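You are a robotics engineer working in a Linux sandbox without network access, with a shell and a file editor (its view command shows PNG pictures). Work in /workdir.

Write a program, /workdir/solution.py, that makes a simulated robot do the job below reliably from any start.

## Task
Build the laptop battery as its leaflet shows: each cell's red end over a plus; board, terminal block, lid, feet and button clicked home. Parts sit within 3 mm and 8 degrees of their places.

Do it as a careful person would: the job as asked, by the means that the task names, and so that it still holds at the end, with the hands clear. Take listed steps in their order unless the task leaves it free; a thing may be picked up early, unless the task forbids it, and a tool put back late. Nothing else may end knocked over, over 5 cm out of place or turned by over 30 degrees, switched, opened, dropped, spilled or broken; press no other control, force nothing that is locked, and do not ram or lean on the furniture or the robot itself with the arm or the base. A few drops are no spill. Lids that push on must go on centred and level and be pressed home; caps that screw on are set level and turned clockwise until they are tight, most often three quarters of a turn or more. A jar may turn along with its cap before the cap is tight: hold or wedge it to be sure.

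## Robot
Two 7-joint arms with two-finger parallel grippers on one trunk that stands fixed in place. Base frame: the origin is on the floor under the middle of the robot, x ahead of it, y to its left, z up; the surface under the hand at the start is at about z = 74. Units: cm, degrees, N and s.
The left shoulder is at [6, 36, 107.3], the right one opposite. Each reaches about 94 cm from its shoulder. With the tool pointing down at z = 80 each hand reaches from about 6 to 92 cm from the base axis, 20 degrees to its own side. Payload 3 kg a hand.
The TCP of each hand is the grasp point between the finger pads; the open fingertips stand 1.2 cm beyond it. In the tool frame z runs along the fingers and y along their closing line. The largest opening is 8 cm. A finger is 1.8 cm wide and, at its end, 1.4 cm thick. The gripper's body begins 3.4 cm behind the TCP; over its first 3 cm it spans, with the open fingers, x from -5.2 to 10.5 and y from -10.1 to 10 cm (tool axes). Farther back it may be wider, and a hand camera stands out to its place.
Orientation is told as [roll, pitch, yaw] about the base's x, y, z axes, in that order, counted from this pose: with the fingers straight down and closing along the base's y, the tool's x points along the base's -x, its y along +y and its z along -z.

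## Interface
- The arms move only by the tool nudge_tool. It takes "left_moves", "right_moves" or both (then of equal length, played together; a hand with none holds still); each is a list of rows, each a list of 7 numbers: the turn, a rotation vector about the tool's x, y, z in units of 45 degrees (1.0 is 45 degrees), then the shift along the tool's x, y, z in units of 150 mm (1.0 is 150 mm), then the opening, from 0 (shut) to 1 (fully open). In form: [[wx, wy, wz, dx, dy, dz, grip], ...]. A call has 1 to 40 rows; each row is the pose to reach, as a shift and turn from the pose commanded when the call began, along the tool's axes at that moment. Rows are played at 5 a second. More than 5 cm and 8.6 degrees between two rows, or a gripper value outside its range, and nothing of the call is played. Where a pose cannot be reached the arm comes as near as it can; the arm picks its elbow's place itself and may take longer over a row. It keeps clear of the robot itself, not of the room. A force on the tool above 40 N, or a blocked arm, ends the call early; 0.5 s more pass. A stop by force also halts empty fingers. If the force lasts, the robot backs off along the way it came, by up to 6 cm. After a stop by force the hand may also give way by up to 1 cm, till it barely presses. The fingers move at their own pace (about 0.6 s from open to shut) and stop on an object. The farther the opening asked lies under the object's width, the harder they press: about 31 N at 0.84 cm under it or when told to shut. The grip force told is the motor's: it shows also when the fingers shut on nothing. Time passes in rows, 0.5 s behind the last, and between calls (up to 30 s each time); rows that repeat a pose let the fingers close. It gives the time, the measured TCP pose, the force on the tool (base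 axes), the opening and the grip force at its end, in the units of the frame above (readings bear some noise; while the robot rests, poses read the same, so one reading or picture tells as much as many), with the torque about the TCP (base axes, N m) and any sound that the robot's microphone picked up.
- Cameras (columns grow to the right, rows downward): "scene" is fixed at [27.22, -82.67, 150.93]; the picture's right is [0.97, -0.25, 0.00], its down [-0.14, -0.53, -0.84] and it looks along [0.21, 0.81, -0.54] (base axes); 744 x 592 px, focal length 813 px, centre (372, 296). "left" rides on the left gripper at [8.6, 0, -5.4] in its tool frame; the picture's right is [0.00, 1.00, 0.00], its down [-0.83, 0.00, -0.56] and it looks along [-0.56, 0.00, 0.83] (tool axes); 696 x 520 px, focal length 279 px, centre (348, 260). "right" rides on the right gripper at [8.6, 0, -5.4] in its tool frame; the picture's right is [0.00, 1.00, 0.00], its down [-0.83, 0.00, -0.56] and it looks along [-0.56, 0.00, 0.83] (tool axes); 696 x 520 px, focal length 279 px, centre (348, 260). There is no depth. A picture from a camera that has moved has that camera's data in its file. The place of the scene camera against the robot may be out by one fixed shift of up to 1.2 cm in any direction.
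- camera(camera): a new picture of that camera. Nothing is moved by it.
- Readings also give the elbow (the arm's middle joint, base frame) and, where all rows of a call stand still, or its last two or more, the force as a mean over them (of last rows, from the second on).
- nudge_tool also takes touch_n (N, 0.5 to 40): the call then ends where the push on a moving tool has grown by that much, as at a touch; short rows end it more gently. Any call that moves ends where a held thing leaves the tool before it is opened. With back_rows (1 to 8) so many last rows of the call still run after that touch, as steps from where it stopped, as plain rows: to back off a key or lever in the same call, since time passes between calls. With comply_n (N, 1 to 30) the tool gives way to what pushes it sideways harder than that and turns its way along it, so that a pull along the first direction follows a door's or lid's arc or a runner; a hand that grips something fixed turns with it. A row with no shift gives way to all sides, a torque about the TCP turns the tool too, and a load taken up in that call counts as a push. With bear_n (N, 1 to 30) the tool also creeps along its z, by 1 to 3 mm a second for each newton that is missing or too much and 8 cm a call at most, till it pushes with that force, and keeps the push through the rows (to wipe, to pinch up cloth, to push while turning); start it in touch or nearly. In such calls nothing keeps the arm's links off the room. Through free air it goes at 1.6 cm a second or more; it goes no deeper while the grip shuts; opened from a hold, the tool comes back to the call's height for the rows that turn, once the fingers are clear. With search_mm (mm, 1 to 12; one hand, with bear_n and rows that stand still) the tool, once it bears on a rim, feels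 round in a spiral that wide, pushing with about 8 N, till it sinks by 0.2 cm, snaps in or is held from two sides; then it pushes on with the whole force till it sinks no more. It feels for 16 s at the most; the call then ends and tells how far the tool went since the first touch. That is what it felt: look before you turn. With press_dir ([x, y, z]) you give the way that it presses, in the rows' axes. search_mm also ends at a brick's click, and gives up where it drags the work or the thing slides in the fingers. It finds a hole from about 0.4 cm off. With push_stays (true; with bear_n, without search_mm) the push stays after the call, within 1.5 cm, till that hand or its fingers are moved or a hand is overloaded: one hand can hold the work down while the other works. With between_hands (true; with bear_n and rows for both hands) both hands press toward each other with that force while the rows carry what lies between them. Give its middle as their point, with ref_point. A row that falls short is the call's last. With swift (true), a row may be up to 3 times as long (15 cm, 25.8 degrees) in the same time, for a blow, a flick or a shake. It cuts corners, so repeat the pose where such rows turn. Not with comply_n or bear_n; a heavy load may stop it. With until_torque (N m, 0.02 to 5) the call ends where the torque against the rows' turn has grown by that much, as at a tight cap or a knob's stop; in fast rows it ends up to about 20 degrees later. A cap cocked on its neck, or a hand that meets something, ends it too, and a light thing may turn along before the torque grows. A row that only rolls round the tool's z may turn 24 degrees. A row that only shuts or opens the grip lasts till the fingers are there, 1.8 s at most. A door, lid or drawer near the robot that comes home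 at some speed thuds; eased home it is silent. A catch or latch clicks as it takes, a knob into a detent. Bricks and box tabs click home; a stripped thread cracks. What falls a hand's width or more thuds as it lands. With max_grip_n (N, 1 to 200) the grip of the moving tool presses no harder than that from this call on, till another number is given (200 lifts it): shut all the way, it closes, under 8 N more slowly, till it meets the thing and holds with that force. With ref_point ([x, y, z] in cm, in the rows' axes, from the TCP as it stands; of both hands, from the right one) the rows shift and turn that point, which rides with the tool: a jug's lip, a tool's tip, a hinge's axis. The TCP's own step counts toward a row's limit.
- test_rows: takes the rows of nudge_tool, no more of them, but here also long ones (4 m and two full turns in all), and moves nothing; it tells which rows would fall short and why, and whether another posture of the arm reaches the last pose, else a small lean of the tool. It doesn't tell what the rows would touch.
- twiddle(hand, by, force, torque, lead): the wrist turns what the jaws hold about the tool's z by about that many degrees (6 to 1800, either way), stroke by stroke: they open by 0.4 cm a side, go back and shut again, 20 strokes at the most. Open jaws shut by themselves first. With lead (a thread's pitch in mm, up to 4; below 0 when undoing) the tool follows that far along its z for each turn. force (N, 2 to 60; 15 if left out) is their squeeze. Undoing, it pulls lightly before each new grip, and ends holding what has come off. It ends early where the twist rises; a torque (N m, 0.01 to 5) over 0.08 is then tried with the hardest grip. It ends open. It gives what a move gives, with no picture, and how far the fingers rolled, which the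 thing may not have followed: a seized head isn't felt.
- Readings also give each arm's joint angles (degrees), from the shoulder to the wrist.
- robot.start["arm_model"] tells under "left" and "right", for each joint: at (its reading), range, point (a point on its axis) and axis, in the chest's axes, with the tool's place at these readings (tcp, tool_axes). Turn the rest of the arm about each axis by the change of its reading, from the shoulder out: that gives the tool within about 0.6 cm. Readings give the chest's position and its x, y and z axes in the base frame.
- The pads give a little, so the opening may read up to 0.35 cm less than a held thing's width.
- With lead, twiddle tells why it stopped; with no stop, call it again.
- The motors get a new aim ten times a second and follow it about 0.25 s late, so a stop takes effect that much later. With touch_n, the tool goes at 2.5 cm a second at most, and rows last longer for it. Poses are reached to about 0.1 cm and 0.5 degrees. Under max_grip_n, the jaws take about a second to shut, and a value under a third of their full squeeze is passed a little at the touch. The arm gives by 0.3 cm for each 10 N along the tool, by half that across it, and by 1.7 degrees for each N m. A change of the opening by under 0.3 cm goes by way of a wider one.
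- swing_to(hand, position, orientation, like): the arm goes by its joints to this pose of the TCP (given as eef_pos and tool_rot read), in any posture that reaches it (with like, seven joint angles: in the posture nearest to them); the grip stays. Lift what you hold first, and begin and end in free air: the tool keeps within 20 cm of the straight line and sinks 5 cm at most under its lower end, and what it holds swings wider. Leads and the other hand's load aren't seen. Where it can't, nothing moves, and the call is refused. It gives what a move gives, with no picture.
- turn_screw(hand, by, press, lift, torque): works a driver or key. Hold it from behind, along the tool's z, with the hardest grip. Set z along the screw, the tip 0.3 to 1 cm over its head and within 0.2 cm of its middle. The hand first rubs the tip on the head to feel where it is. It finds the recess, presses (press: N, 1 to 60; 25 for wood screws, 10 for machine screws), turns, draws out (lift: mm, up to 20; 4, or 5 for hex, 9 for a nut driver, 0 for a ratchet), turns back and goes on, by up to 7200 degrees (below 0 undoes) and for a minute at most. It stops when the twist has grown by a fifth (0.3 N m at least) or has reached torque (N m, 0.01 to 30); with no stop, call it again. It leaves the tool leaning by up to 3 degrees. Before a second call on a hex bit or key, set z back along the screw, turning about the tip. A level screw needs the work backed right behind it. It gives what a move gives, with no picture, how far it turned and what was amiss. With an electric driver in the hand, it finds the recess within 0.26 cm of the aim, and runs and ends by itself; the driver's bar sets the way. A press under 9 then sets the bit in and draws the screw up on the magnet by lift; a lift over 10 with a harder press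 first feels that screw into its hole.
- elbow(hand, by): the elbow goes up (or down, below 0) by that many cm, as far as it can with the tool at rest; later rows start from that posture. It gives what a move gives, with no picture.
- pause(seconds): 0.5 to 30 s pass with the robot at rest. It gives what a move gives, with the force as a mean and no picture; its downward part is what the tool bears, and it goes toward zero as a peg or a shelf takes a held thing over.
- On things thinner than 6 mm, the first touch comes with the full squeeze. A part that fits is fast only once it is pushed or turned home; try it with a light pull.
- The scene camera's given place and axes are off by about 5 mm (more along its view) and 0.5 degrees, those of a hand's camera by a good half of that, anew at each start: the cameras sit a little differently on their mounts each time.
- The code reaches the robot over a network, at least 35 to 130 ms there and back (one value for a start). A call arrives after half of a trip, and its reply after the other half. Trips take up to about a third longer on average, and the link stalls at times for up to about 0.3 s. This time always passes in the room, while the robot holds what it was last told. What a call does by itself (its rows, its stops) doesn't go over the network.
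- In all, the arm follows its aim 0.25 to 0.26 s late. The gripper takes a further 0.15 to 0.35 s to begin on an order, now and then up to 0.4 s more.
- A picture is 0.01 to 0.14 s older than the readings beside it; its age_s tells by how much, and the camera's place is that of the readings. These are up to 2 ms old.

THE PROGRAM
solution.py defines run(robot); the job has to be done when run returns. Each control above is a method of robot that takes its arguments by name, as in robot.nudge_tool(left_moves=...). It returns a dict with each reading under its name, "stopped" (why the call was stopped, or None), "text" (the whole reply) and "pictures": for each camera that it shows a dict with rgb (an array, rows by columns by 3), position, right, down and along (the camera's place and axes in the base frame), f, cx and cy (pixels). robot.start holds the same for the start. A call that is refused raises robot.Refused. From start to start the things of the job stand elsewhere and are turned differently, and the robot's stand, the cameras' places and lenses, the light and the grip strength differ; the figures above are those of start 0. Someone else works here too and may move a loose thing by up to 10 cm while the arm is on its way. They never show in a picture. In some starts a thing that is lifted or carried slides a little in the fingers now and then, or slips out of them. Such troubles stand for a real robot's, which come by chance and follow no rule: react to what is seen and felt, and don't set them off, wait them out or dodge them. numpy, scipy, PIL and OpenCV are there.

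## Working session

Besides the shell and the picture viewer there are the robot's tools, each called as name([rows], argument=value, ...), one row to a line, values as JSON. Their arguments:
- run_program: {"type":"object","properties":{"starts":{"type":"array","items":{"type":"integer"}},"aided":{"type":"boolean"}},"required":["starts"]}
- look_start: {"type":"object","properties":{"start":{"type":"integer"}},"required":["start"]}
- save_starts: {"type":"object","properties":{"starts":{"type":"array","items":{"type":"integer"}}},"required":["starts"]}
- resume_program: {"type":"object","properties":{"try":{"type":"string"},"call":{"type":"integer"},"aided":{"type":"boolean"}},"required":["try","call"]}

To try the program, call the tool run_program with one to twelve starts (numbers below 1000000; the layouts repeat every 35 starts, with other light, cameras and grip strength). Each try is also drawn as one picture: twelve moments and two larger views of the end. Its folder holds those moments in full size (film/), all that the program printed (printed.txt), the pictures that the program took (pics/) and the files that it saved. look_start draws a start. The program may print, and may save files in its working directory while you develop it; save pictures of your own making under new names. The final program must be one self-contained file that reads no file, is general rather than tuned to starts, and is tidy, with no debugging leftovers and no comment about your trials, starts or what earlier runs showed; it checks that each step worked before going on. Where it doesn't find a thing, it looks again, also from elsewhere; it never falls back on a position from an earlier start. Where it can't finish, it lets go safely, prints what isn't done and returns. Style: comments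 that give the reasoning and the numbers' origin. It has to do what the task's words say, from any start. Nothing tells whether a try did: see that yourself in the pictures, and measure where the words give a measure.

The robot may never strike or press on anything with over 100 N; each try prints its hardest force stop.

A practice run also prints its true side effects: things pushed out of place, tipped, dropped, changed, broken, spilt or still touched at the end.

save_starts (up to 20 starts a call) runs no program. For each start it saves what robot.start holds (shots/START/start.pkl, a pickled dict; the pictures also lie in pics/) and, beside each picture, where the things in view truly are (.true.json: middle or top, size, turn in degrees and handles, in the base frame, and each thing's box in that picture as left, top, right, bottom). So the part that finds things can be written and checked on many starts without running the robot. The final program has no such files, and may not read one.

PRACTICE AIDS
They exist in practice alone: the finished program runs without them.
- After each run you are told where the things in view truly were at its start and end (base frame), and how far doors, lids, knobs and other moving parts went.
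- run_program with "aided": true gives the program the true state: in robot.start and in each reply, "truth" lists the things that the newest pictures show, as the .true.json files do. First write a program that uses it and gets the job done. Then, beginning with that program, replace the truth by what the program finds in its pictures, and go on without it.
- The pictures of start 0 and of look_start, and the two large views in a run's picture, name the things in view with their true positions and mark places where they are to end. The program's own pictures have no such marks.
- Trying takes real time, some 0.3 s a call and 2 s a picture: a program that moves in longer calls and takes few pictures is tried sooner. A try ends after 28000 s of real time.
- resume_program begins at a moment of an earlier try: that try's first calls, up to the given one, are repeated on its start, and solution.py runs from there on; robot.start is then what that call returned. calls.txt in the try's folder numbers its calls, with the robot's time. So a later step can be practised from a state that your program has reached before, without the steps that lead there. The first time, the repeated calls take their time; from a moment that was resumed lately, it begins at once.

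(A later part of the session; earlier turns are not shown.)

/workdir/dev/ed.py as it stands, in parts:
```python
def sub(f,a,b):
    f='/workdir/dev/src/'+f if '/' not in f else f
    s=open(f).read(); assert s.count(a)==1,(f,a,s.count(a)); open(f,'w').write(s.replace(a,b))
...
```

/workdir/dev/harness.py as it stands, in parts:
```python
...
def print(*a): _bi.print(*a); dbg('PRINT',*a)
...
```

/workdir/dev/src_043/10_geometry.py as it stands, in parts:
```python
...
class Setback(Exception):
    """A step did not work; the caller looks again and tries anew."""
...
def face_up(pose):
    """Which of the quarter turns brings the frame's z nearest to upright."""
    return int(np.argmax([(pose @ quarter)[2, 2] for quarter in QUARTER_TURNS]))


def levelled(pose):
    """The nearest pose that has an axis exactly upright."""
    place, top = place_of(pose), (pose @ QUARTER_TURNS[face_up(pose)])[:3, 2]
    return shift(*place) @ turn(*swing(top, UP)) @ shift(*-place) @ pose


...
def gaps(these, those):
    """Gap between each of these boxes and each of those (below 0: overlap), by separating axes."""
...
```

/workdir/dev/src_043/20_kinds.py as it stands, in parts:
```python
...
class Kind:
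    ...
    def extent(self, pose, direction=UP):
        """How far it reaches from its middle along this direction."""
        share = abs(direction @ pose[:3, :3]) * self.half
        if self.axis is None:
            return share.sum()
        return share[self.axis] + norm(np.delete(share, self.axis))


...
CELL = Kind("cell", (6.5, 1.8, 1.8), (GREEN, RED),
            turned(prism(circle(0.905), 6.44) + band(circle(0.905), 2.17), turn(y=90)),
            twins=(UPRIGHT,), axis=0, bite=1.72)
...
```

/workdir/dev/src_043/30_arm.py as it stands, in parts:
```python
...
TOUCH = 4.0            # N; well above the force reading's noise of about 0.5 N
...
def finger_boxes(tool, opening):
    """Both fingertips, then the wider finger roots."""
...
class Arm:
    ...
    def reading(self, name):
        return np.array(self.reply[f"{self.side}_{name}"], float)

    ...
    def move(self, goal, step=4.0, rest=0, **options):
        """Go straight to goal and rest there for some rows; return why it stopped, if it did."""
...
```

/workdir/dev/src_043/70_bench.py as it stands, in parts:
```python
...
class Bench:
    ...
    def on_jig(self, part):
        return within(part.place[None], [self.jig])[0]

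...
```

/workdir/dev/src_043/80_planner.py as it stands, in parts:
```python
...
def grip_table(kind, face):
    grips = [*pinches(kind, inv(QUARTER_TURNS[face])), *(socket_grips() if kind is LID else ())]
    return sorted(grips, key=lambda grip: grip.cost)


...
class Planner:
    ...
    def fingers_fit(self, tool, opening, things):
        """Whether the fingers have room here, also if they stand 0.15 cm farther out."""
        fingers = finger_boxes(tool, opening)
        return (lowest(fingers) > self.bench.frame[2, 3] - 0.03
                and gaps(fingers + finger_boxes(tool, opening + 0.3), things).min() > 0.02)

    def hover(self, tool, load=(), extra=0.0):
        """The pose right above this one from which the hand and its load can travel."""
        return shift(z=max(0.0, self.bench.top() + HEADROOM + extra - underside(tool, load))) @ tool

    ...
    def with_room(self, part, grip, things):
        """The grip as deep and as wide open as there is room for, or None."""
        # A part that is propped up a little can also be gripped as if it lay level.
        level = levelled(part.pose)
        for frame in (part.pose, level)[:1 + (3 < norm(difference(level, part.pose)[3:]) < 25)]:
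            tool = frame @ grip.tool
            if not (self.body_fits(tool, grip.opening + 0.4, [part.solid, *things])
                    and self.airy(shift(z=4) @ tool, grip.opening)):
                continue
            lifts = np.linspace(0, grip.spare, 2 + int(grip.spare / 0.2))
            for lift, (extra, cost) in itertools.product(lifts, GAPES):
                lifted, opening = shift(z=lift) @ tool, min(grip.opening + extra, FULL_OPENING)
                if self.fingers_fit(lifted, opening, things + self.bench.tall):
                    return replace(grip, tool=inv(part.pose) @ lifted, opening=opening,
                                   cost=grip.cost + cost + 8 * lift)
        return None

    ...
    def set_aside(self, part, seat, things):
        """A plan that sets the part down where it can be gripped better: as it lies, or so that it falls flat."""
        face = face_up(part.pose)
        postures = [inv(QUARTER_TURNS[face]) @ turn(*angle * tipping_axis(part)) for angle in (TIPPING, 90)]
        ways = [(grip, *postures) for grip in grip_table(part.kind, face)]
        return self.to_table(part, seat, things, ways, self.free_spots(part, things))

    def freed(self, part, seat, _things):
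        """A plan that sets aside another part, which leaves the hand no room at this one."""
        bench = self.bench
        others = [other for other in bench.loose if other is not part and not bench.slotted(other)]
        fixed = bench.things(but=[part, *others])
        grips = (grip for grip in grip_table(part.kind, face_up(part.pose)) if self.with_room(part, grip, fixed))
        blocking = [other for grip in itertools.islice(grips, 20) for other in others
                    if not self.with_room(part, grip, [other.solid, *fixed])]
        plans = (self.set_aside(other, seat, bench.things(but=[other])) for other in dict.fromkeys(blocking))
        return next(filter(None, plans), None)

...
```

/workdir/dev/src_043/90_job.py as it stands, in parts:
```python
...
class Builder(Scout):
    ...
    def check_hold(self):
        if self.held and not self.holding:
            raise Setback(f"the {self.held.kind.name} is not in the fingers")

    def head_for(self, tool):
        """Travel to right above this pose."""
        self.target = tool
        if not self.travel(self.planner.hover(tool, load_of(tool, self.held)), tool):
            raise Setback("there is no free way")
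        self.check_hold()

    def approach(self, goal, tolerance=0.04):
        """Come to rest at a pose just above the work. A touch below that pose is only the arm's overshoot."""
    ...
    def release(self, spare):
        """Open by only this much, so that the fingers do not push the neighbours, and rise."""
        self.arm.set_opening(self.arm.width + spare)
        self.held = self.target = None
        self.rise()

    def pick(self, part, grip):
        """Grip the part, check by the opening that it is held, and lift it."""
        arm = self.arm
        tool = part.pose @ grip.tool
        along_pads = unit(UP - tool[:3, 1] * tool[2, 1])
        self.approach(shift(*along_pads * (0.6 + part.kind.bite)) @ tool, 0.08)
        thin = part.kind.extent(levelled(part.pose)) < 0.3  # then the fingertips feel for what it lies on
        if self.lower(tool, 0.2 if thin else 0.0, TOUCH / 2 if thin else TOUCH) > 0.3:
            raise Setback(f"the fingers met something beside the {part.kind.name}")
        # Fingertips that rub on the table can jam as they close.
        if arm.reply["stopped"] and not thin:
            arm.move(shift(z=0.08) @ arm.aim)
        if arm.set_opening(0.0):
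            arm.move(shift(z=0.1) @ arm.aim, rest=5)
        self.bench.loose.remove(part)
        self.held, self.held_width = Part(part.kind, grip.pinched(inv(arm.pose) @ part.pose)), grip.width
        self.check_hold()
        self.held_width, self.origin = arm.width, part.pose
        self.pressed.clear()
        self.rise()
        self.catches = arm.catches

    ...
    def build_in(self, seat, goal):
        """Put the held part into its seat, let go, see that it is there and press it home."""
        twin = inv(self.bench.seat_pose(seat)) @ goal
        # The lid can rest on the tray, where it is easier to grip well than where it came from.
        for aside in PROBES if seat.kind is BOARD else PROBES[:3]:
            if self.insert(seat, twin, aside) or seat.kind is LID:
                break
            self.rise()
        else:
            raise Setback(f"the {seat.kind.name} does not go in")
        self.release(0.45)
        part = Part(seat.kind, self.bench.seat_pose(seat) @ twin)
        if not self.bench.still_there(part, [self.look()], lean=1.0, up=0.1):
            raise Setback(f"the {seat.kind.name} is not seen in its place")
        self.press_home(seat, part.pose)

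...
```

```bash
cd /workdir && cat dev/src/30_arm.py; cat dev/load.py
```

```text
# ---------------------------------------------------------------------------
# The arm. The kit lies before the left shoulder, so the left hand does the
# whole job and only one camera has to be calibrated.
# ---------------------------------------------------------------------------

FINGERS_DOWN = np.diag([-1.0, 1.0, -1.0, 1.0])  # the tool's axes at roll = pitch = yaw = 0
FULL_OPENING = 8.0     # given with the task, like the fingers' sizes
TIP = 1.24             # the fingertips touch the table with the TCP this high above it
FINGER_HALF = 0.9      # half a finger's width
# Points all over a finger pad, in the tool's frame.
PAD = np.array(list(itertools.product(np.linspace(-0.9, 0.9, 13), [0], np.linspace(-1, TIP, 15))))
CAMERA_AT = np.array([8.6, 0.0, -5.4])  # in the tool's frame, as the task gives it
WRIST_BACK = 20.7      # the wrist centre lies this far behind the TCP (from arm_model) ...
WRIST_ASIDE = 8.8      # ... and this far from the tool's axis
UPPER_ARM, FOREARM = 32.7, 39.3         # from arm_model as well
MIDDLE_TWIST = -45     # the last joint runs from -209 to 119 degrees
TOUCH = 4.0            # N; well above the force reading's noise of about 0.5 N
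ROW_TURN = 7.5         # a row may turn by 8.6 degrees
ROWS_PER_CALL = 22     # keeps a call's whole turn under 180 degrees


def tool_pose(position, yaw=0.0, pitch=0.0):
    """Fingers down, turned by yaw, then tipped about the closing line (above 0: camera up)."""
    return shift(*position) @ turn(z=yaw) @ turn(y=pitch) @ FINGERS_DOWN


def tool_at(coordinates):
    """The pose that has this place, lean and yaw (see Arm.coordinates)."""
    return shift(*coordinates[:3]) @ turn(z=coordinates[6]) @ turn(*coordinates[3:6]) @ FINGERS_DOWN


def finger_boxes(tool, opening):
    """Both fingertips, then the wider finger roots."""
    half = opening / 2
    tips = [box(tool, (-FINGER_HALF, FINGER_HALF), (s * half, s * (half + 1.45)), (-1.3, TIP))
            for s in (-1, 1)]
    roots = [box(tool, (-1.05, 1.05), (s * (half + 0.6), s * (half + 2.7)), (-3.4, -1.1))
             for s in (-1, 1)]
    return tips + roots


def body_boxes(tool):
    """Gripper body, its side box, the camera and the last link, as the other hand saw them."""
    return [box(tool, (-2.3, 2.3), (-10.4, 10.4), (-13.0, -3.4)),
            box(tool, (-5.3, 0.0), (-1.8, 1.8), (-8.6, -4.6)),
            box(tool, (0.0, 11.2), (-1.5, 1.5), (-10.0, -5.1)),
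            box(tool, (-4.6, 4.6), (-4.6, 4.6), (-30.0, -11.0))]


class Arm:
    """One arm, moved to poses given in the base frame."""

    def __init__(self, robot, side):
        self.robot, self.side = robot, side
        self.reply = robot.start
        self.aim = self.pose
        self.opening = min(self.width, FULL_OPENING)
        self.catches = 0           # how many were heard to snap in, less those that popped out again
        model = robot.start["arm_model"][side]
        self.hinges = np.add(robot.start["chest position"], model["point"])
        self.axes, self.ranges = unit(np.array(model["axis"], float)), np.array(model["range"])
        self.first_joints, self.first_pose = self.joints, self.pose
        self.shoulder = self.hinges[0]

    def reading(self, name):
        return np.array(self.reply[f"{self.side}_{name}"], float)

    @property
    def pose(self):
        roll, pitch, yaw = self.reading("tool_rot")
        return (shift(*self.reading("eef_pos")) @ turn(z=yaw) @ turn(y=pitch) @ turn(x=roll)
                @ FINGERS_DOWN)

    @property
    def joints(self):
        return self.reading("joint angles")

    @property
    def width(self):
        return float(self.reading("width"))

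    @property
    def downward(self):
        """Straight down, in the axes that rows are given in."""
        return (-self.aim[2, :3]).tolist()

    def bearing(self, position):
        """The direction of this place from the shoulder."""
        x, y = (position - self.shoulder)[:2]
        return np.degrees(np.arctan2(y, x))

    def coordinates(self, tool):
        """Place, lean and yaw. The lean turns along with the yaw, so that a load stays level,
        and the yaw is counted so that no turn crosses the last joint's stop."""
        lean = swing(-UP, tool[:3, 2])
        yaw = yaw_of(turn(*-lean) @ tool @ FINGERS_DOWN)
        middle = self.bearing(place_of(tool)) + MIDDLE_TWIST
        return np.r_[place_of(tool), carry(turn(z=-yaw), lean), middle + wrap(yaw - middle)]

    def untwisted(self, place, lean, yaw):
        """The pose with these coordinates, as far as that keeps the last joint well off its stops."""
        middle = self.bearing(place) + MIDDLE_TWIST
        return tool_at(np.r_[place, lean, np.clip(yaw, middle - 138, middle + 138)])

    def wrist(self, tool):
        """Frame at the wrist centre: z along the tool, x towards the shoulder."""
        along = tool[:3, 2]
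        behind = place_of(tool) - WRIST_BACK * along
        level = unit((self.shoulder - behind) * [1, 1, 0])
        inward = unit(level - along * (level @ along))
        frame = shift(*(behind + WRIST_ASIDE * inward))
        frame[:3, :3] = np.c_[inward, np.cross(along, inward), along]
        return frame

    def bend(self, wrist):
        """The angle from the forearm to the tool, with the elbow up; below 0 if out of reach."""
        home = self.shoulder - place_of(wrist)
        span = norm(home)
        if not 24.0 < span < UPPER_ARM + FOREARM - 1.3:
            return -1.0
        rise = np.arcsin(home[2] / span) + np.arccos(
            (span ** 2 + FOREARM ** 2 - UPPER_ARM ** 2) / (2 * span * FOREARM))
        to_elbow = unit(home * [1, 1, 0]) * np.cos(rise) + UP * np.sin(rise)
        return np.degrees(np.arctan2(to_elbow @ wrist[:3, 0], -to_elbow @ wrist[:3, 2]))

    def twist(self, tool):
        """How far the last joint is from the middle of its range."""
        return self.coordinates(tool)[6] - self.bearing(place_of(tool)) - MIDDLE_TWIST

    def reaches(self, tool):
        """A quick check that elbow, wrist and last joint stay some degrees inside their ranges."""
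        return self.bend(self.wrist(tool)) > 0 and abs(self.twist(tool)) < 148

    def strained(self, tool):
        return self.bend(self.wrist(tool)) < 30 or abs(self.twist(tool)) > 100

    def wrist_box(self, tool):
        """A nearly straight wrist may swing out to either side of the tool."""
        wrist = self.wrist(tool)
        half = 6 + WRIST_ASIDE * (1 - ramp(self.bend(wrist), 15, 40))
        return box(wrist, (-9, 6), (-half, half), (-9, 6))

    def chain(self, joints):
        """The tool's pose and each joint's place and axis, at these joint angles."""
        pose, hinges, axes = np.eye(4), [], []
        for hinge, axis, change in zip(self.hinges, self.axes, joints - self.first_joints):
            hinges.append(carry(pose, hinge))
            axes.append(pose[:3, :3] @ axis)
            pose = pose @ shift(*hinge) @ turn(*axis * change) @ shift(*-hinge)
        return pose @ self.first_pose, np.array(hinges), np.array(axes)

    def towards(self, joints, tool, free=1.0):
        """The joints after a short move to this pose: the robot turns them as little as it can."""
        pose, hinges, axes = self.chain(joints)
        miss = difference(pose, tool).reshape(2, 3) @ pose[:3, :3].T
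        slope = np.c_[np.radians(np.cross(axes, place_of(pose) - hinges)), axes].T * free
        return joints + slope.T @ np.linalg.solve(slope @ slope.T + 1e-4 * np.eye(6), miss.ravel())

    def posture(self, tool, swivel):
        """Joint angles for a pose with the fingers down; a swivel below 0 swings the elbow inward."""
        # From a rough elbow-up posture, the third joint is led to the swivel while the others find the pose.
        joints = np.array([-self.bearing(place_of(tool)), 20, 0, 130, 0, 30, self.twist(tool) + MIDDLE_TWIST])
        for share in np.clip(np.linspace(-0.5, 1.3, 19), 0, 1):
            joints[2] = share * swivel
            joints = self.towards(joints, tool, free=np.arange(7) != 2)
        return joints

    def take_posture(self, joints):
        """Swing towards these joint angles, 1 cm higher. The robot takes the nearest of a few
        postures, and at another place it has other ones to choose from."""
        self.reply = self.robot.swing_to(hand=self.side, position=(self.reading("eef_pos") + UP).tolist(),
                                         orientation=self.reading("tool_rot").tolist(), like=joints.tolist())
        self.aim = self.pose

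    def line(self, start, goal, step):
        """Evenly spaced poses from start (left out) to goal."""
        a, b = self.coordinates(start), self.coordinates(goal)
        count = int(max(norm(b[:3] - a[:3]) / step, norm(b[3:] - a[3:]) / ROW_TURN)) + 1
        return [tool_at(c) for c in np.linspace(a, b, count + 1)[1:]]

    def path(self, way):
        """Poses close enough together to check a way by."""
        return (tool for a, b in zip(way, way[1:]) for tool in self.line(a, b, 2.5))

    def rows(self, poses):
        """These poses as nudge_tool takes them: from the commanded pose, in units of 45 degrees and 15 cm."""
        changes = [difference(self.aim, pose) for pose in poses]
        rows = [np.r_[c[3:] / 45, c[:3] / 15, self.opening / FULL_OPENING] for c in changes]
        return {f"{self.side}_moves": np.array(rows).tolist()}

    def play(self, poses, trust=0.4, **options):
        """Play one call and return why it stopped early, if it did.

        Rows count from the commanded pose, which is not reported. Our estimate of it is
        drawn towards each reading by `trust`, which also works off what friction leaves.
        """
        self.reply = self.robot.nudge_tool(**self.rows(poses), **options)
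        heard = str(self.reply.get("heard"))
        self.catches += heard.count("snap") - heard.count("pop")
        miss = difference(poses[-1], self.pose)
        on_course = norm(miss[:3]) < 0.2 and norm(miss[3:]) < 0.8 and not self.reply["stopped"]
        self.aim = nudged(poses[-1], miss * (trust if on_course else 1.0))
        return self.reply["stopped"]

    def move(self, goal, step=4.0, rest=0, **options):
        """Go straight to goal and rest there for some rows; return why it stopped, if it did."""
        poses = self.line(self.aim, goal, step)
        while len(poses) > ROWS_PER_CALL:
            stopped = self.play(poses[:ROWS_PER_CALL - 4], **options)
            if stopped or norm(difference(poses[ROWS_PER_CALL - 5], self.pose)[:3]) > 2.0:
                return stopped or "fell short"
            poses = self.line(self.aim, goal, step)
        return self.play(poses + [goal] * rest, **options)

    def settle(self, goal, tolerance):
        """Repeat a pose until the reading agrees with it; one move leaves about 0.1 cm."""
        for _ in range(5):
            miss = difference(goal, self.pose)
            if max(norm(miss[:2]), abs(miss[2]) / 2, norm(miss[3:]) / 8) < tolerance:
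                return
            if self.move(goal, rest=1, trust=0.6):
                raise Setback("the hand met something")

    def set_opening(self, opening):
        """Three rows cover the 0.6 s that the fingers need; return why it stopped, if it did."""
        self.opening = float(np.clip(opening, 0.0, FULL_OPENING))
        return self.play([self.aim] * 3, trust=0.0)


import glob, json, sys, os, pickle, time
sys.path.insert(0,'/workdir/dev')
from montage import montage
from stats import truth
for _f in sorted(glob.glob('/workdir/dev/src/*.py')): exec(compile(open(_f).read(),_f,'exec'))
def load(run,which=None):
    cal=np.load(run+'/cal.npz'); meta=[json.loads(l) for l in open(run+'/views.jsonl')]
    meta=[m for m in meta if m['cam']=='left']
    files=sorted((f for f in glob.glob(run+'/pics/*_left.png') if not f.endswith('/000_left.png')),key=lambda f:int(os.path.basename(f).split('_')[0]))
    V=[]; cam=Camera(cal['mount'])
    for k,(f,m) in enumerate(zip(files,meta)):
        if which is not None and k not in which: continue
        p=json.load(open(f[:-3]+'json')); p['rgb']=cv2.imread(f)[...,::-1]
        r,pi,y=m['rot']; tool=shift(*m['pos'])@turn(z=y)@turn(y=pi)@turn(x=r)@FINGERS_DOWN
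        v=View(p,tool,m['w'],cam); v.raw=np.ascontiguousarray(p['rgb'][...,::-1]); v.truth=m['truth']; v.k=k; V.append(v)
    cam.table_tone=cal['tone'] if 'tone' in cal else table_tone(V[:6],cal['tray'])
    return cal['tray'],V
def start_of(run): return int(run.split('start')[-1])
SURVEYS=sorted(glob.glob('/workdir/runs/009_*')+glob.glob('/workdir/runs/010_*'),key=start_of)

KINDS={'cell':CELL,'plate':PLATE,'board':BOARD,'block':BLOCK,'lid':LID,'foot':FOOT,'button':BUTTON}
def true_pose(t):
    k=KINDS[t['name'].split()[-1]]; P=shift(*t['centre'])@turn(z=t['yaw'])
    if k is LID: P=P@shift(z=-0.25)
    return k,P
def overlay(v,kind,pose,r=None,size=200,gam=0.7,others=()):
    c=v.project(place_of(pose)); r=r or max(25,1.25*abs(v.project(corners((pose,kind.half)))-c).max()); sc=size/2/r
    M=np.array([[sc,0,size/2-sc*c[0]],[0,sc,size/2-sc*c[1]]])
    im=cv2.warpAffine(v.raw,M,(size,size),flags=cv2.INTER_CUBIC); im=(255*(im/255.)**gam).astype(np.uint8)
    for P,col in [(o,(255,255,0)) for o in others]+[(pose,(255,0,255))]:
        for q in v.project(carry(P,outline_in(v,kind,P,())[0])):
            q=(M@np.r_[q,1]).round().astype(int)
            if 0<=q.min() and q.max()<size: im[q[1],q[0]]=col
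    return im
def old_shots(r):
    S=pickle.load(open(f'runs/{r}_start0/shots.pkl','rb')); tray,V=load('runs/009_start0',range(6)); out=[]
    for p in S:
        m=p['reading']; r_,pi,y=m['left_tool_rot']; tool=shift(*m['left_eef_pos'])@turn(z=y)@turn(y=pi)@turn(x=r_)@FINGERS_DOWN
        v=View(p,tool,m['left_width'],V[0].camera); v.raw=np.ascontiguousarray(p['rgb'][...,::-1]); v.tag=p['tag']; v.truth=p['reply'].get('truth'); out.append(v)
    return tray,out
def dbg(*a): pass

np.set_printoptions(precision=2,suppress=True,linewidth=170)
def bench_of(run,nbuilt=0):
    tray,V=load(run,range(20)); b=Bench(V[:8],tray); b.find_trivets(b.sweep(V))
    for s in SEATS[:nbuilt]:
        b.built[s]=Part(s.kind,b.seat_pose(s))
        if s.kind is LID: b.hosts[LID]=b.seat_pose(s)
    b.covered=nbuilt>=12
    return b
def pics_before(run,word):
    out=[];k=None
    for l in open(run+'/log.txt'):
        if ' pic ' in l: k=int(l.split()[-1])
        if l.startswith(word): out.append((k,l.strip()))
    return out
class FakeRobot:
    def __init__(s,n): s.start=pickle.load(open(f'/workdir/shots/{n%35}/start.pkl','rb'))
def builder_of(run,nbuilt):
    B=Builder(FakeRobot(start_of(run))); B.bench=bench_of(run,nbuilt); B.planner=Planner(B.arm,B.bench); return B
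def cached_builder(s,nbuilt):
    d,T=pickle.load(open('/workdir/out/benches.pkl','rb'))[s]
    b=Bench.__new__(Bench); b.__dict__=d; b.hosts={TRAY:b.frame}; b.trivets=dict(zip((REST,STAND),b.trivets)); b.fixtures=b.fixtures[:-2]
    for seat in SEATS[:nbuilt]:
        b.built[seat]=Part(seat.kind,b.seat_pose(seat))
        if seat.kind is LID: b.hosts[LID]=b.seat_pose(seat)
    b.loose=[Part(*true_pose(t)) for t in T if t['name'].split()[-1] in KINDS and true_pose(t)[0] in [x.kind for x in SEATS[nbuilt+1:]]]
    B=Builder(FakeRobot(s)); B.bench=b; B.planner=Planner(B.arm,b); return B

def adopt(run):
    """Give a final-build run the harness files (cal.npz, views.jsonl), from its pictures alone."""
    files=sorted(glob.glob(run+'/pics/*_left.png'),key=lambda f:int(os.path.basename(f).split('_')[0]))[1:]
    metas=[json.load(open(f[:-3]+'json')) for f in files]
    first=json.load(open(run+'/pics/000_left.json')); mount=inv(FINGERS_DOWN)@camera_pose(first); mount[:3,3]=CAMERA_AT
    cam=Camera(mount.copy())
    def view(k):
        p=dict(metas[k]); p['rgb']=cv2.imread(files[k])[...,::-1]; return View(p,camera_pose(p)@inv(mount),8.0,cam)
    k0=next(k for k in range(5) if spot_tray(view(k)) is not None)
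    V=[view(k) for k in range(k0,k0+6)]; tray=spot_tray(V[0]); tray=calibrate(V[1:],tray); tray[2,3]=74.0; tray=calibrate(V[1:],tray,True)
    np.savez(run+'/cal.npz',tray=tray,mount=cam.mount,tone=table_tone(V,tray))
    with open(run+'/views.jsonl','w') as o:
        for f,m in zip(files,metas):
            T=camera_pose(m)@inv(mount); y,p,r=Rotation.from_matrix((T@FINGERS_DOWN)[:3,:3]).as_euler('ZYX',degrees=True)
            o.write(json.dumps(dict(n=int(os.path.basename(f).split('_')[0]),cam='left',pos=place_of(T).tolist(),rot=[r,p,y],w=8.0,truth=None))+'\n')
```

```bash
cd /workdir && cat lg; grep -l "PLAN contact plate True .* 5.2$" runs/0[2-4]*/log.txt | wc -l; for f in $(grep -l "PLAN contact plate True .* 5.2$" runs/0[2-4]*/log.txt); do echo "== $f"; python - "$f" <<'E'
import sys,re
L=open(sys.argv[1]).read().split('\n')
for i,l in enumerate(L):
    if re.match(r'PLAN contact plate True .* 5.2$',l):
        print(l[:110])
        for j in range(i+1,min(i+60,len(L))):
            if L[j].startswith('PLAN'): break
            if L[j].startswith('LOWERED'):
                for k in range(j-1,j+3): print('    ',L[k][:150])
                break
E
done 2>&1 | head -150
```

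```text
#!/bin/sh
# lg RUN START FROM TO : log lines between two call numbers
awk -v a=$3 -v b=$4 '/^  \. /{n=$2+0} n>=a && n<=b' runs/$1_start$2/log.txt | grep -v '^     truth' | grep -v ' pic [0-9]*$' | sed -E 's/ q \[[^]]*\] e -?[0-9]+//; s/in row [0-9]+ \(left hand\): //; s/the force on the tool changed by as much as was asked/TOUCH/; s/; the com[a-z ]*//; s/\{.touch_n.: ([0-9.]*)\}/T\1/; s/, / /g' | cut -c1-${5:-150}
16
== runs/020_start65/log.txt
PLAN contact plate True 1.52 [65.7   6.44 76.18 -0.05 -0.07  0.    4.24] 5.2
       . 111 t181 {'touch_n': 4.0} [48.72, 6.89, 77.31] [0.2, 4.4, -90.5] F [0.7, 1.0, 0.2] w 5.09 q [31, 28, 3, 130, -13, 24, -45] e 24 in row 13 (left ha
     LOWERED contact plate 0.04 0
       . 112 t182  [48.72, 6.89, 77.31] [0.2, 4.4, -90.5] F [0.5, 0.7, -0.7] w 5.46 q [31, 28, 3, 130, -13, 24, -45] e 24   | plate [ 0.  -0.   1.3] tilt 0
       . 113 t183  [48.69, 6.93, 79.28] [0.2, 4.4, -90.5] F [1.2, 0.0, -0.3] w 5.46 q [30, 25, 4, 131, -13, 26, -45] e 25   
== runs/023_start101/log.txt
PLAN contact plate True 2.02 [ 86.86  33.15  76.33   0.01  -7.03   0.   -11.43] 5.2
       . 96 t163 {'touch_n': 4.0} [68.66, 24.13, 77.44] [0.0, -1.1, -90.1] F [0.8, -2.0, 0.8] w 5.11 q [3, 41, 8, 106, -8, 33, -75] e 34 in row 13 (left ha
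     LOWERED contact plate 0.01 0
       . 97 t165  [68.71, 24.24, 77.43] [0.0, -1.1, -90.1] F [0.3, 0.5, -0.2] w 5.49 q [3, 41, 8, 106, -8, 33, -75] e 34   | plate [-0.  -0.   1.4] tilt 0
       . 98 t166  [68.65, 24.24, 79.38] [0.1, -1.1, -90.1] F [0.3, 0.4, -1.1] w 5.49 q [2, 39, 8, 106, -7, 35, -75] e 34   
== runs/023_start93/log.txt
PLAN contact plate True 2.74 [ 66.35  49.73  76.23  -0.01  -0.12   0.   105.57] 5.2
       . 124 t201 {'touch_n': 4.0} [68.71, 6.96, 77.33] [0.1, 3.9, -90.3] F [-0.3, -0.7, 0.4] w 5.11 q [13, 51, 14, 89, -21, 45, -52] e 27 in row 13 (left 
     LOWERED contact plate 0.01 0
       . 125 t203  [68.7, 6.96, 77.33] [0.1, 3.9, -90.3] F [-0.2, 0.9, -0.8] w 5.52 q [13, 51, 14, 89, -21, 45, -52] e 27   | plate [-0.1 -0.   1.3] tilt 0
       . 126 t204  [68.59, 7.01, 79.37] [0.1, 3.9, -90.3] F [0.3, 0.5, 0.4] w 5.52 q [13, 48, 15, 90, -21, 46, -52] e 27   
== runs/023_start95/log.txt
PLAN contact plate True 4.45 [ 58.45  52.38  76.34  -0.02 -25.15   0.    98.4 ] 5.2
== runs/027_start159/log.txt
PLAN contact plate True 2.7 [33.92 42.   76.39  0.02 13.    0.   21.89] 5.2
       . 104 t174 {'touch_n': 4.0} [48.79, 23.99, 77.46] [0.0, 16.0, -89.6] F [0.2, -0.4, 1.7] w 5.06 q [-2, 24, 17, 139, -47, 31, -32] e 34   
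     LOWERED contact plate -0.03 0
       . 105 t175  [48.76, 24.0, 77.41] [0.0, 16.0, -90.1] F [0.2, -0.2, -0.1] w 5.76 q [-2, 24, 17, 139, -47, 31, -32] e 34   
       . 106 t176  [48.69, 24.1, 78.05] [0.0, 16.0, -90.1] F [-0.6, -0.1, 1.4] w 5.46 q [-2, 22, 18, 140, -46, 31, -33] e 34 in row 2 (left hand): the held
== runs/027_start160/log.txt
PLAN contact plate True 1.46 [77.42 26.77 76.2   0.03 -0.    0.   -7.5 ] 5.2
       . 231 t346 {'touch_n': 4.0} [58.73, 14.32, 78.1] [-0.2, 5.6, -89.9] F [-0.2, 0.6, 0.7] w 5.09 q [-1, 36, 23, 118, -33, 35, -43] e 33 in row 7 (left 
     LOWERED contact plate 0.72 0
       . 232 t352 {'bear_n': 9, 'search_mm': 3} [58.56, 14.13, 77.42] [0.5, 5.5, -90.3] F [1.5, 0.0, -0.2] w 5.09 q [0, 36, 22, 118, -35, 34, -42] e 33 in 
     SEARCHED 0.04 0
== runs/028_start163/log.txt
PLAN contact plate True 2.74 [ 66.37  49.72  76.23   0.01  -0.16   0.   105.68] 5.2
       . 111 t194 {'touch_n': 4.0} [68.65, 6.82, 77.34] [0.1, 3.1, -89.7] F [0.0, 0.2, 2.3] w 5.11 q [12, 51, 16, 89, -22, 45, -51] e 28   
     LOWERED contact plate 0.0 0
       . 112 t195  [68.65, 6.85, 77.27] [0.2, 3.1, -89.7] F [0.0, -0.6, 2.1] w 5.52 q [12, 51, 16, 89, -22, 44, -51] e 27   
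       . 113 t196  [68.65, 6.81, 79.24] [0.1, 3.1, -89.7] F [0.1, -0.2, -0.4] w 5.51 q [12, 49, 16, 90, -21, 46, -52] e 28   
== runs/028_start165/log.txt
PLAN contact plate True 4.44 [ 58.42  52.38  76.3   -0.02 -25.07   0.    98.31] 5.2
== runs/028_start170/log.txt
PLAN contact plate True 1.52 [65.71  6.43 76.21 -0.03 -0.09  0.    4.16] 5.2
       . 117 t207 {'touch_n': 4.0} [48.82, 6.93, 77.29] [0.2, 1.4, -89.7] F [-0.8, 0.0, 0.5] w 5.08 q [15, 30, 16, 131, -24, 23, -38] e 28 in row 13 (left 
     LOWERED contact plate -0.0 0
       . 118 t209  [48.82, 6.93, 77.29] [0.2, 1.4, -89.7] F [0.1, 0.0, 0.3] w 5.49 q [15, 30, 16, 131, -24, 23, -38] e 28   
       . 119 t210  [48.73, 6.95, 79.43] [0.2, 1.4, -89.7] F [0.2, 1.4, 0.0] w 5.49 q [14, 26, 18, 132, -22, 25, -39] e 28   
== runs/028_start171/log.txt
PLAN contact plate True 2.02 [ 86.86  33.15  76.31   0.02  -7.09   0.   -11.38] 5.2
       . 102 t171 {'touch_n': 4.0} [68.73, 24.24, 77.46] [0.1, -6.1, -90.2] F [0.1, -1.0, 0.0] w 5.12 q [-18, 46, 28, 106, -25, 34, -67] e 41 in row 13 (le
     LOWERED contact plate 0.03 0
       . 103 t173  [68.73, 24.24, 77.46] [0.1, -6.1, -90.2] F [0.6, -0.4, -0.1] w 5.52 q [-18, 46, 28, 106, -25, 34, -67] e 41   
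       . 104 t174  [68.7, 24.25, 79.33] [0.1, -6.1, -90.2] F [-0.5, -0.8, 0.4] w 5.52 q [-18, 44, 29, 106, -24, 36, -67] e 41   
== runs/033_start205/log.txt
PLAN contact plate True 1.53 [65.7   6.39 76.23  0.   -0.08  0.    4.92] 5.2
       . 112 t192 {'touch_n': 4.0} [48.68, 6.93, 77.27] [0.0, 1.7, -90.3] F [0.4, -0.1, 0.9] w 5.12 q [15, 30, 17, 131, -25, 24, -37] e 28 in row 13 (left 
     LOWERED contact plate 0.01 0
       . 113 t194  [48.68, 6.93, 77.27] [0.0, 1.7, -90.3] F [0.1, 0.6, 0.2] w 5.61 q [15, 30, 17, 131, -25, 24, -37] e 28   | plate [0.  0.  1.3] tilt 0
       . 114 t195  [48.71, 6.9, 79.35] [0.0, 1.7, -90.3] F [1.0, 0.1, 0.5] w 5.61 q [13, 27, 19, 132, -23, 26, -39] e 28   
== runs/034_start55/log.txt
PLAN contact plate True 1.46 [77.47 26.74 76.22  0.   -0.06  0.   -7.43] 5.2
       . 137 t208 {'touch_n': 4.0} [58.77, 21.17, 77.32] [0.2, 3.4, -90.6] F [-0.5, -0.5, 1.0] w 5.12 q [-3, 33, 17, 124, -28, 27, -54] e 35   | plate [0.1
     LOWERED contact plate 0.03 0
       . 138 t210  [58.74, 21.16, 77.28] [0.1, 3.3, -90.6] F [0.0, -0.9, 2.3] w 5.63 q [-3, 33, 17, 124, -28, 27, -54] e 34   | plate [0.2 0.1 1.3] tilt 0
       . 139 t211  [58.82, 21.11, 79.35] [0.2, 3.4, -90.5] F [-0.5, -0.2, -1.1] w 5.6 q [-4, 30, 18, 125, -26, 29, -55] e 35   
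== runs/034_start58/log.txt
PLAN contact plate True 2.74 [ 66.36  49.75  76.28   0.02  -0.12   0.   105.73] 5.2
       . 127 t211 {'touch_n': 4.0} [68.69, 14.17, 77.31] [0.4, 2.8, -90.3] F [0.0, 0.3, 0.0] w 5.13 q [5, 47, 16, 97, -23, 40, -56] e 32   | plate [-0.   0
     LOWERED contact plate 0.01 0
       . 128 t213  [68.7, 14.17, 77.32] [0.4, 2.8, -90.3] F [-0.1, 0.7, 0.1] w 5.61 q [5, 47, 16, 97, -23, 40, -56] e 32   | plate [-0.  -0.   1.3] tilt 0
       . 129 t214  [68.74, 14.15, 79.42] [0.4, 2.8, -90.3] F [-0.9, 0.1, 0.2] w 5.61 q [4, 44, 17, 98, -22, 42, -56] e 32   
== runs/039_start45/log.txt
PLAN contact plate True 1.5 [64.25 33.41 76.51  1.14  7.63  0.    0.27] 5.2
== runs/039_start54/log.txt
PLAN contact plate True 2.7 [33.92 41.98 76.4   0.03 13.05  0.   21.71] 5.2
       . 102 t168 {'touch_n': 4.0} [48.68, 23.99, 77.43] [0.3, 14.3, -90.3] F [-0.2, 0.3, 0.0] w 5.13 q [-5, 24, 19, 140, -48, 30, -32] e 35 in row 13 (lef
     LOWERED contact plate -0.04 0
       . 103 t169  [48.69, 23.99, 77.43] [0.3, 14.3, -89.9] F [0.8, 0.0, 0.5] w 5.62 q [-5, 24, 19, 140, -48, 30, -32] e 35   | plate [-0.1  0.   1.4] tilt
       . 104 t170  [48.75, 23.95, 79.52] [-0.3, 14.3, -90.0] F [-0.2, -0.3, 0.0] w 5.62 q [-6, 20, 22, 141, -43, 32, -36] e 35   
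== runs/043_start200/log.txt
PLAN contact plate True 4.45 [ 58.42  52.39  76.39  -0.02 -25.13   0.    98.52] 5.2
       . 110 t199 {'touch_n': 4.0} [63.73, 14.17, 77.51] [0.2, -23.7, -90.5] F [-0.4, 0.0, 2.5] w 5.09 q [-6, 41, 25, 114, 18, 23, -95] e 36   | plate [0.5
     LOWERED contact plate 0.01 0
       . 111 t201  [63.74, 14.17, 77.31] [0.1, -23.7, -90.4] F [-0.6, -0.9, -0.4] w 5.74 q [-6, 42, 25, 114, 18, 23, -95] e 36   | plate [ 0.5 -0.   1.2] t
       . 112 t202  [63.71, 14.25, 79.58] [0.2, -23.7, -90.4] F [0.1, 0.1, -1.2] w 5.74 q [-7, 38, 25, 116, 19, 25, -94] e 36   | plate [ 0.6 -0.   1.2] til
```

```bash
cd /workdir && cat dev/ed.py && sed -n 287p dev/src/70_bench.py | cut -c1-60; sed -n 163p dev/src/85_hand.py | cut -c1-40; sed -n '95p;243p' dev/src/90_job.py | cut -c1-40; cat dev/inject.py; cat dev/inject_board.py; cat /tmp/p2.py; cat /tmp/p1.py
```

```text
def sub(f,a,b):
    f='/workdir/dev/src/'+f if '/' not in f else f
    s=open(f).read(); assert s.count(a)==1,(f,a,s.count(a)); open(f,'w').write(s.replace(a,b))
def between(f,a,z,b):
    f='/workdir/dev/src/'+f if '/' not in f else f
    s=open(f).read(); assert s.count(a)==1,(f,a,s.count(a)); i=s.index(a); j=s.index(z,i) if z else len(s); open(f,'w').write(s[:i]+b+s[j:])
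            dbg('THERE', part.kind.name, part in self.built.
        dbg('EXAMINED', part.kind.name, 
        dbg('HELD', held.kind.name, plac
        dbg('PLAN', plan.part.kind.name,


# ---- practice only: lets parts fall on purpose to exercise the recovery ----
_INJ = dict(rng=None, left=None, dropped={})
_P = {'contact plate': 0.25, 'cell': 0.2, 'board': 0.5, 'terminal block': 0.5, 'lid': 0.4, 'foot': 0.3, 'button': 0.5}
_pick, _play, _head = Builder.pick, Arm.play, Builder.head_for
def _ipick(self, part, grip):
    if _INJ['rng'] is None: _INJ['rng'] = np.random.default_rng(int(abs(self.camera.table_tone[0]) * 1e6) % 100000)
    r = _INJ['rng']; _INJ['left'] = None
    _pick(self, part, grip)
    if r.random() < _P[part.kind.name] * 0.3 ** _INJ['dropped'].get(part.kind.name, 0): _INJ['left'] = (part.kind.name, r.random())
def _iplay(self, poses, trust=0.4, **options):
    if _INJ['left'] is None or options or self.opening > 0: return _play(self, poses, trust, **options)
    name, share = _INJ['left']; _INJ['left'] = None
    _INJ['dropped'][name] = _INJ['dropped'].get(name, 0) + 1
    k = int(share * (len(poses) - 2)); rows = self.rows(poses[:k + 1])['left_moves']
    rows += [list(rows[-1])]
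    for row in rows[-3:]: row[6] = min(1.0, (self.width + 0.6) / 8)
    dbg('INJECT', name, share)
    self.robot.nudge_tool(left_moves=rows)
    self.reply = self.robot.nudge_tool(left_moves=[[0.0] * 7] * 2)
    self.aim = self.pose
    return 'the held thing left the tool'
Builder.pick, Arm.play = _ipick, _iplay


# ---- practice only: lets parts fall on purpose to exercise the recovery ----
_INJ = dict(rng=None, left=None, dropped={})
_P = {'contact plate': 0, 'cell': 0, 'board': 1.0, 'terminal block': 0, 'lid': 0, 'foot': 0, 'button': 0}
_pick, _play, _head = Builder.pick, Arm.play, Builder.head_for
def _ipick(self, part, grip):
    if _INJ['rng'] is None: _INJ['rng'] = np.random.default_rng(int(abs(self.camera.table_tone[0]) * 1e6) % 100000)
    r = _INJ['rng']; _INJ['left'] = None
    _pick(self, part, grip)
    if r.random() < _P[part.kind.name] * 0.001 ** _INJ['dropped'].get(part.kind.name, 0): _INJ['left'] = (part.kind.name, r.uniform(0.2, 0.9))
def _iplay(self, poses, trust=0.4, **options):
    if _INJ['left'] is None or options or self.opening > 0: return _play(self, poses, trust, **options)
    name, share = _INJ['left']; _INJ['left'] = None
    _INJ['dropped'][name] = _INJ['dropped'].get(name, 0) + 1
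    k = int(share * (len(poses) - 2)); rows = self.rows(poses[:k + 1])['left_moves']
    rows += [list(rows[-1])]
    for row in rows[-3:]: row[6] = min(1.0, (self.width + 0.6) / 8)
    dbg('INJECT', name, share)
    self.robot.nudge_tool(left_moves=rows)
    self.reply = self.robot.nudge_tool(left_moves=[[0.0] * 7] * 2)
    self.aim = self.pose
    return 'the held thing left the tool'
Builder.pick, Arm.play = _ipick, _iplay
exec(open('dev/load.py').read())
run='runs/041_start213'; B=builder_of(run,3); b=B.bench; P=B.planner
_,V=load(run,range(20)); sw=b.sweep(V)
for kind in SEARCH_ORDER[:-1]: b.loose+=b.suspects(kind,sw,False)[:b.missing(kind)]
k=pics_before(run,'EXAMINED contact')[1][0]; _,W=load(run,range(k-3,k+1))
q=b.closer(Part(PLATE,shift(62.15,27.12,74.28)@turn(z=19)@turn(y=90)),W); b.loose.append(q)
for way in (P.stood_up,P.set_aside,P.freed,P.drawn_out):
    t=time.time(); p=way(q,SEATS[3],b.things(but=[q]))
    print('  ',way.__name__,round(time.time()-t,1),p and (p.part.kind.name,round(p.cost,1),B.arm.coordinates(p.part.pose@p.grip.tool),p.grip.width,p.grip.opening,place_of(p.goal),p.goal[:3,2]))
exec(open('dev/load.py').read())
k=int(sys.argv[1]); rng=np.random.default_rng(k); from collections import Counter; C=Counter(); t0=time.time()
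kind={'p':PLATE,'b':BOARD}[sys.argv[2]]; n={'p':3,'b':10}[sys.argv[2]]
while time.time()-t0<float(sys.argv[3]):
    s=int(rng.choice(list(pickle.load(open('out/benches.pkl','rb'))))); B=cached_builder(s,n); b=B.bench; P=B.planner
    for _ in range(4):
        while True:
            q=Part(kind,b.frame@shift(rng.uniform(-22,20),rng.uniform(-11,8),kind.half[0])@turn(z=rng.uniform(0,360))@turn(y=90))
            if gaps([q.solid],b.things()).min()>0: break
        b.loose.append(q); t=time.time(); name='none'
        for way in (P.stood_up,P.set_aside,P.freed,P.drawn_out):
            p=way(q,SEATS[n],b.things(but=[q]))
            if p: name=way.__name__; break
        C[name]+=1
        if name not in('stood_up','set_aside'): print(s,carry(inv(b.frame),q.place),round(wrap(yaw_of(q.pose@turn(y=-90))-yaw_of(b.frame))),name,p and p.part.kind.name,round(time.time()-t,1),'alley %.1f'%gaps([b.jig],[b.trivets[STAND]]).min(),flush=True)
        b.loose.remove(q)
print(C)
```

```bash
cd /workdir && python - <<'E'
exec(open('dev/ed.py').read())
sub('80_planner.py','''        """A plan that sets the part down where it can be gripped better: as it lies, or so that it falls flat."""''',
'''        """A plan that sets the part down where it can be gripped better, as it lies or tipped to fall flat."""''')
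sub('80_planner.py','''        grips = (grip for grip in grip_table(part.kind, face_up(part.pose)) if self.with_room(part, grip, fixed))
        blocking = [other for grip in itertools.islice(grips, 20) for other in others
''','''        grips = filter(lambda grip: self.with_room(part, grip, fixed), grip_table(part.kind, face_up(part.pose)))
        blocking = [other for grip in itertools.islice(grips, 20) for other in others
''')
sub('80_planner.py','''        grips = filter(lambda grip: self.with_room(part, grip, fixed), grip_table(part.kind, face_up(part.pose)))
        blocking = [other for grip in itertools.islice(grips, 20) for other in others
''','''        grips = grip_table(part.kind, face_up(part.pose))
        grips = itertools.islice((grip for grip in grips if self.with_room(part, grip, fixed)), 20)
        blocking = [other for grip in grips for other in others
''')
sub('80_planner.py','''    def hover(self, tool''','''    def jaws_close(self, kind, tool, width, things):
        """Whether the fingers meet nothing before the part; at a cell in the tray they must brush its wall."""
        return gaps(finger_boxes(tool, width), things).min() > (-0.12 if kind is CELL else 0.02)

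    def hover(self, tool''')
sub('80_planner.py','''                if self.fingers_fit(lifted, opening, things + self.bench.tall):
''','''                if (self.fingers_fit(lifted, opening, things + self.bench.tall)
                        and self.jaws_close(part.kind, lifted, grip.opening, self.bench.shell)):
''')
sub('80_planner.py','''    def jaws_close(self, kind, tool, width, things):
        """Whether the fingers meet nothing before the part; at a cell in the tray they must brush its wall."""
        return gaps(finger_boxes(tool, width), things).min() > (-0.12 if kind is CELL else 0.02)
''','''    def clears_tray(self, kind, tool, width):
        """Whether closing fingers pass over the tray's thin walls; to reach a cell they must brush one."""
        return gaps(finger_boxes(tool, width), self.bench.shell).min() > (-0.12 if kind is CELL else 0.05)
''')
sub('80_planner.py','self.jaws_close(part.kind, lifted, grip.opening, self.bench.shell)):','self.clears_tray(part.kind, lifted, grip.opening)):')
sub('90_job.py','''        thin = part.kind.extent(levelled(part.pose)) < 0.3  # then the fingertips feel for what it lies on
''','''        # At a thin part the fingertips feel for what it lies on; beside the tray they would find nothing.
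        thin = part.kind.extent(levelled(part.pose)) < 0.3 and not self.bench.on_jig(part)
''')
sub('90_job.py','''        self.check_hold()
        self.held_width, self.origin = arm.width, part.pose
''','''        if not self.holding:
            self.planner.shunned.append(tool)
            raise Setback(f"the fingers did not close on the {part.kind.name}")
        self.held_width, self.origin = arm.width, part.pose
''')
sub('90_job.py','''        self.release(0.45)
''','''        # Fingers that reach across the tray open well beyond its walls, so as not to catch hold of it.
        self.release(1.5 if self.held_width > 5 else 0.45)
''')
sub('30_arm.py','''            if self.move(goal, rest=1, trust=0.6):
''','''            if norm(self.reading("contact_force")) > 3 * TOUCH or self.move(goal, rest=1, trust=0.6):
''')
E
awk 'length>112 && !/dbg\(/ {print FILENAME": "FNR}' dev/src/*.py; grep -n "EXAMINED contact\|^PLAN contact" runs/043_start213/log.txt | head -20 | cut -c1-200;  grep -n "EXAMINED contact\|^PLAN contact" runs/043_start200/log.txt | sed -n 10,24p | cut -c1-200
```

```text
50:PLAN contact plate True 0.16 [59.34  5.18 76.22  0.02 -0.    0.   29.46] 0.48
84:EXAMINED contact plate [68.72 25.06 75.98] 0.68 [68.72 25.08 76.03] [ 0.   -1.   -0.05] 0.7
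85:PLAN contact plate False 5.28 [ 68.73  25.87  77.4   -0.37 -28.41   0.   -89.76] 5.2
117:EXAMINED contact plate [68.72 25.05 76.12] 0.74 [68.73 25.06 76.09] [ 0.   -0.99  0.12] 0.67
118:PLAN contact plate False 5.28 [ 68.75  24.37  77.51   0.42 -24.09   0.    90.13] 5.2
149:EXAMINED contact plate [68.64 25.11 76.06] 0.72 [68.65 25.11 76.05] [ 0.   -0.99  0.11] 0.68
150:PLAN contact plate False 5.28 [ 68.65  24.41  77.46   0.14 -24.73   0.    90.08] 5.2
180:EXAMINED contact plate [68.72 25.11 76.03] 0.67 [68.72 25.14 76.06] [-0.   -1.   -0.06] 0.67
181:PLAN contact plate False 5.28 [ 68.73  25.91  77.43  -0.29 -27.68   0.   -90.08] 5.2
211:EXAMINED contact plate [68.7  25.11 76.04] 0.73 [68.73 25.1  76.07] [ 0.   -0.99  0.11] 0.67
212:PLAN contact plate False 5.28 [ 68.74  24.41  77.49   0.62 -24.41   0.    90.03] 5.2
244:EXAMINED contact plate [68.76 25.08 76.04] 0.68 [68.79 25.06 76.06] [ 0.    0.99 -0.1 ] 0.68
245:PLAN contact plate False 5.28 [ 68.79  24.35  77.47   0.39 -25.04   0.    89.82] 5.2
277:EXAMINED contact plate [68.74 25.07 76.01] 0.7 [68.76 25.07 76.03] [-0.   -1.   -0.05] 0.7
278:PLAN contact plate False 5.28 [ 68.76  25.84  77.4    0.08 -27.86   0.   -90.06] 5.2
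308:EXAMINED contact plate [68.76 25.06 76.06] 0.73 [68.76 25.03 76.06] [ 0.   -0.99  0.11] 0.66
309:PLAN contact plate False 5.28 [ 68.77  24.34  77.47   0.36 -24.58   0.    89.94] 5.2
340:EXAMINED contact plate [68.79 25.1  76.05] 0.7 [68.8  25.11 76.07] [ 0.    0.99 -0.1 ] 0.67
341:PLAN contact plate False 5.28 [ 68.81  24.4   77.48   0.44 -25.05   0.    89.82] 5.2
373:EXAMINED contact plate [68.79 25.08 76.07] 0.7 [68.82 25.08 76.09] [-0.  -1.   0.1] 0.66
327:PLAN contact plate False 2.18 [ 53.83  44.92  75.94  -2.41  -0.02   0.   -61.51] 1.86
352:EXAMINED contact plate [63.33 -7.41 74.32] 0.0 [63.25 -7.54 74.23] [0.88 0.48 0.  ] 0.75
353:PLAN contact plate False 5.28 [ 62.5   -7.95  75.56  -0.03 -31.02   0.    28.38] 5.2
381:EXAMINED contact plate [63.34 -7.43 74.95] 0.0 [63.28 -7.58 74.92] [ 0.  0. -1.] 0.67
382:PLAN contact plate True 0.42 [ 63.28  -7.58  76.24   0.03  -0.     0.   -31.49] 0.48
570:EXAMINED contact plate [63.69 16.84 76.05] 0.73 [63.69 16.83 76.07] [ 0.02 -1.   -0.06] 0.69
571:PLAN contact plate False 5.28 [ 63.67  17.6   77.44  -0.03 -27.5    0.   -88.63] 5.2
607:EXAMINED contact plate [63.64 16.84 76.04] 0.76 [63.66 16.82 76.08] [ 0.03 -1.    0.05] 0.72
608:PLAN contact plate False 0.58 [ 63.66  16.91  77.22  -0.24  -9.61   0.   -88.18] 5.2
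648:EXAMINED contact plate [63.75 16.81 76.11] 0.76 [63.77 16.8  76.07] [ 0.02 -1.    0.  ] 0.76
649:PLAN contact plate False 1.08 [ 63.77  16.75  77.28   0.05  12.77   0.   -88.58] 5.2
687:EXAMINED contact plate [63.76 16.83 76.05] 0.75 [63.8  16.8  76.09] [ 0.03 -1.    0.03] 0.75
688:PLAN contact plate False 1.08 [ 63.79  16.78  77.3    0.21  11.4    0.   -88.49] 5.2
729:EXAMINED contact plate [63.68 16.81 76.1 ] 0.75 [63.68 16.8  76.04] [ 0.01 -1.    0.05] 0.71
730:PLAN contact plate False 1.08 [ 63.68  16.8   77.26   0.32  10.42   0.   -89.59] 5.2
```

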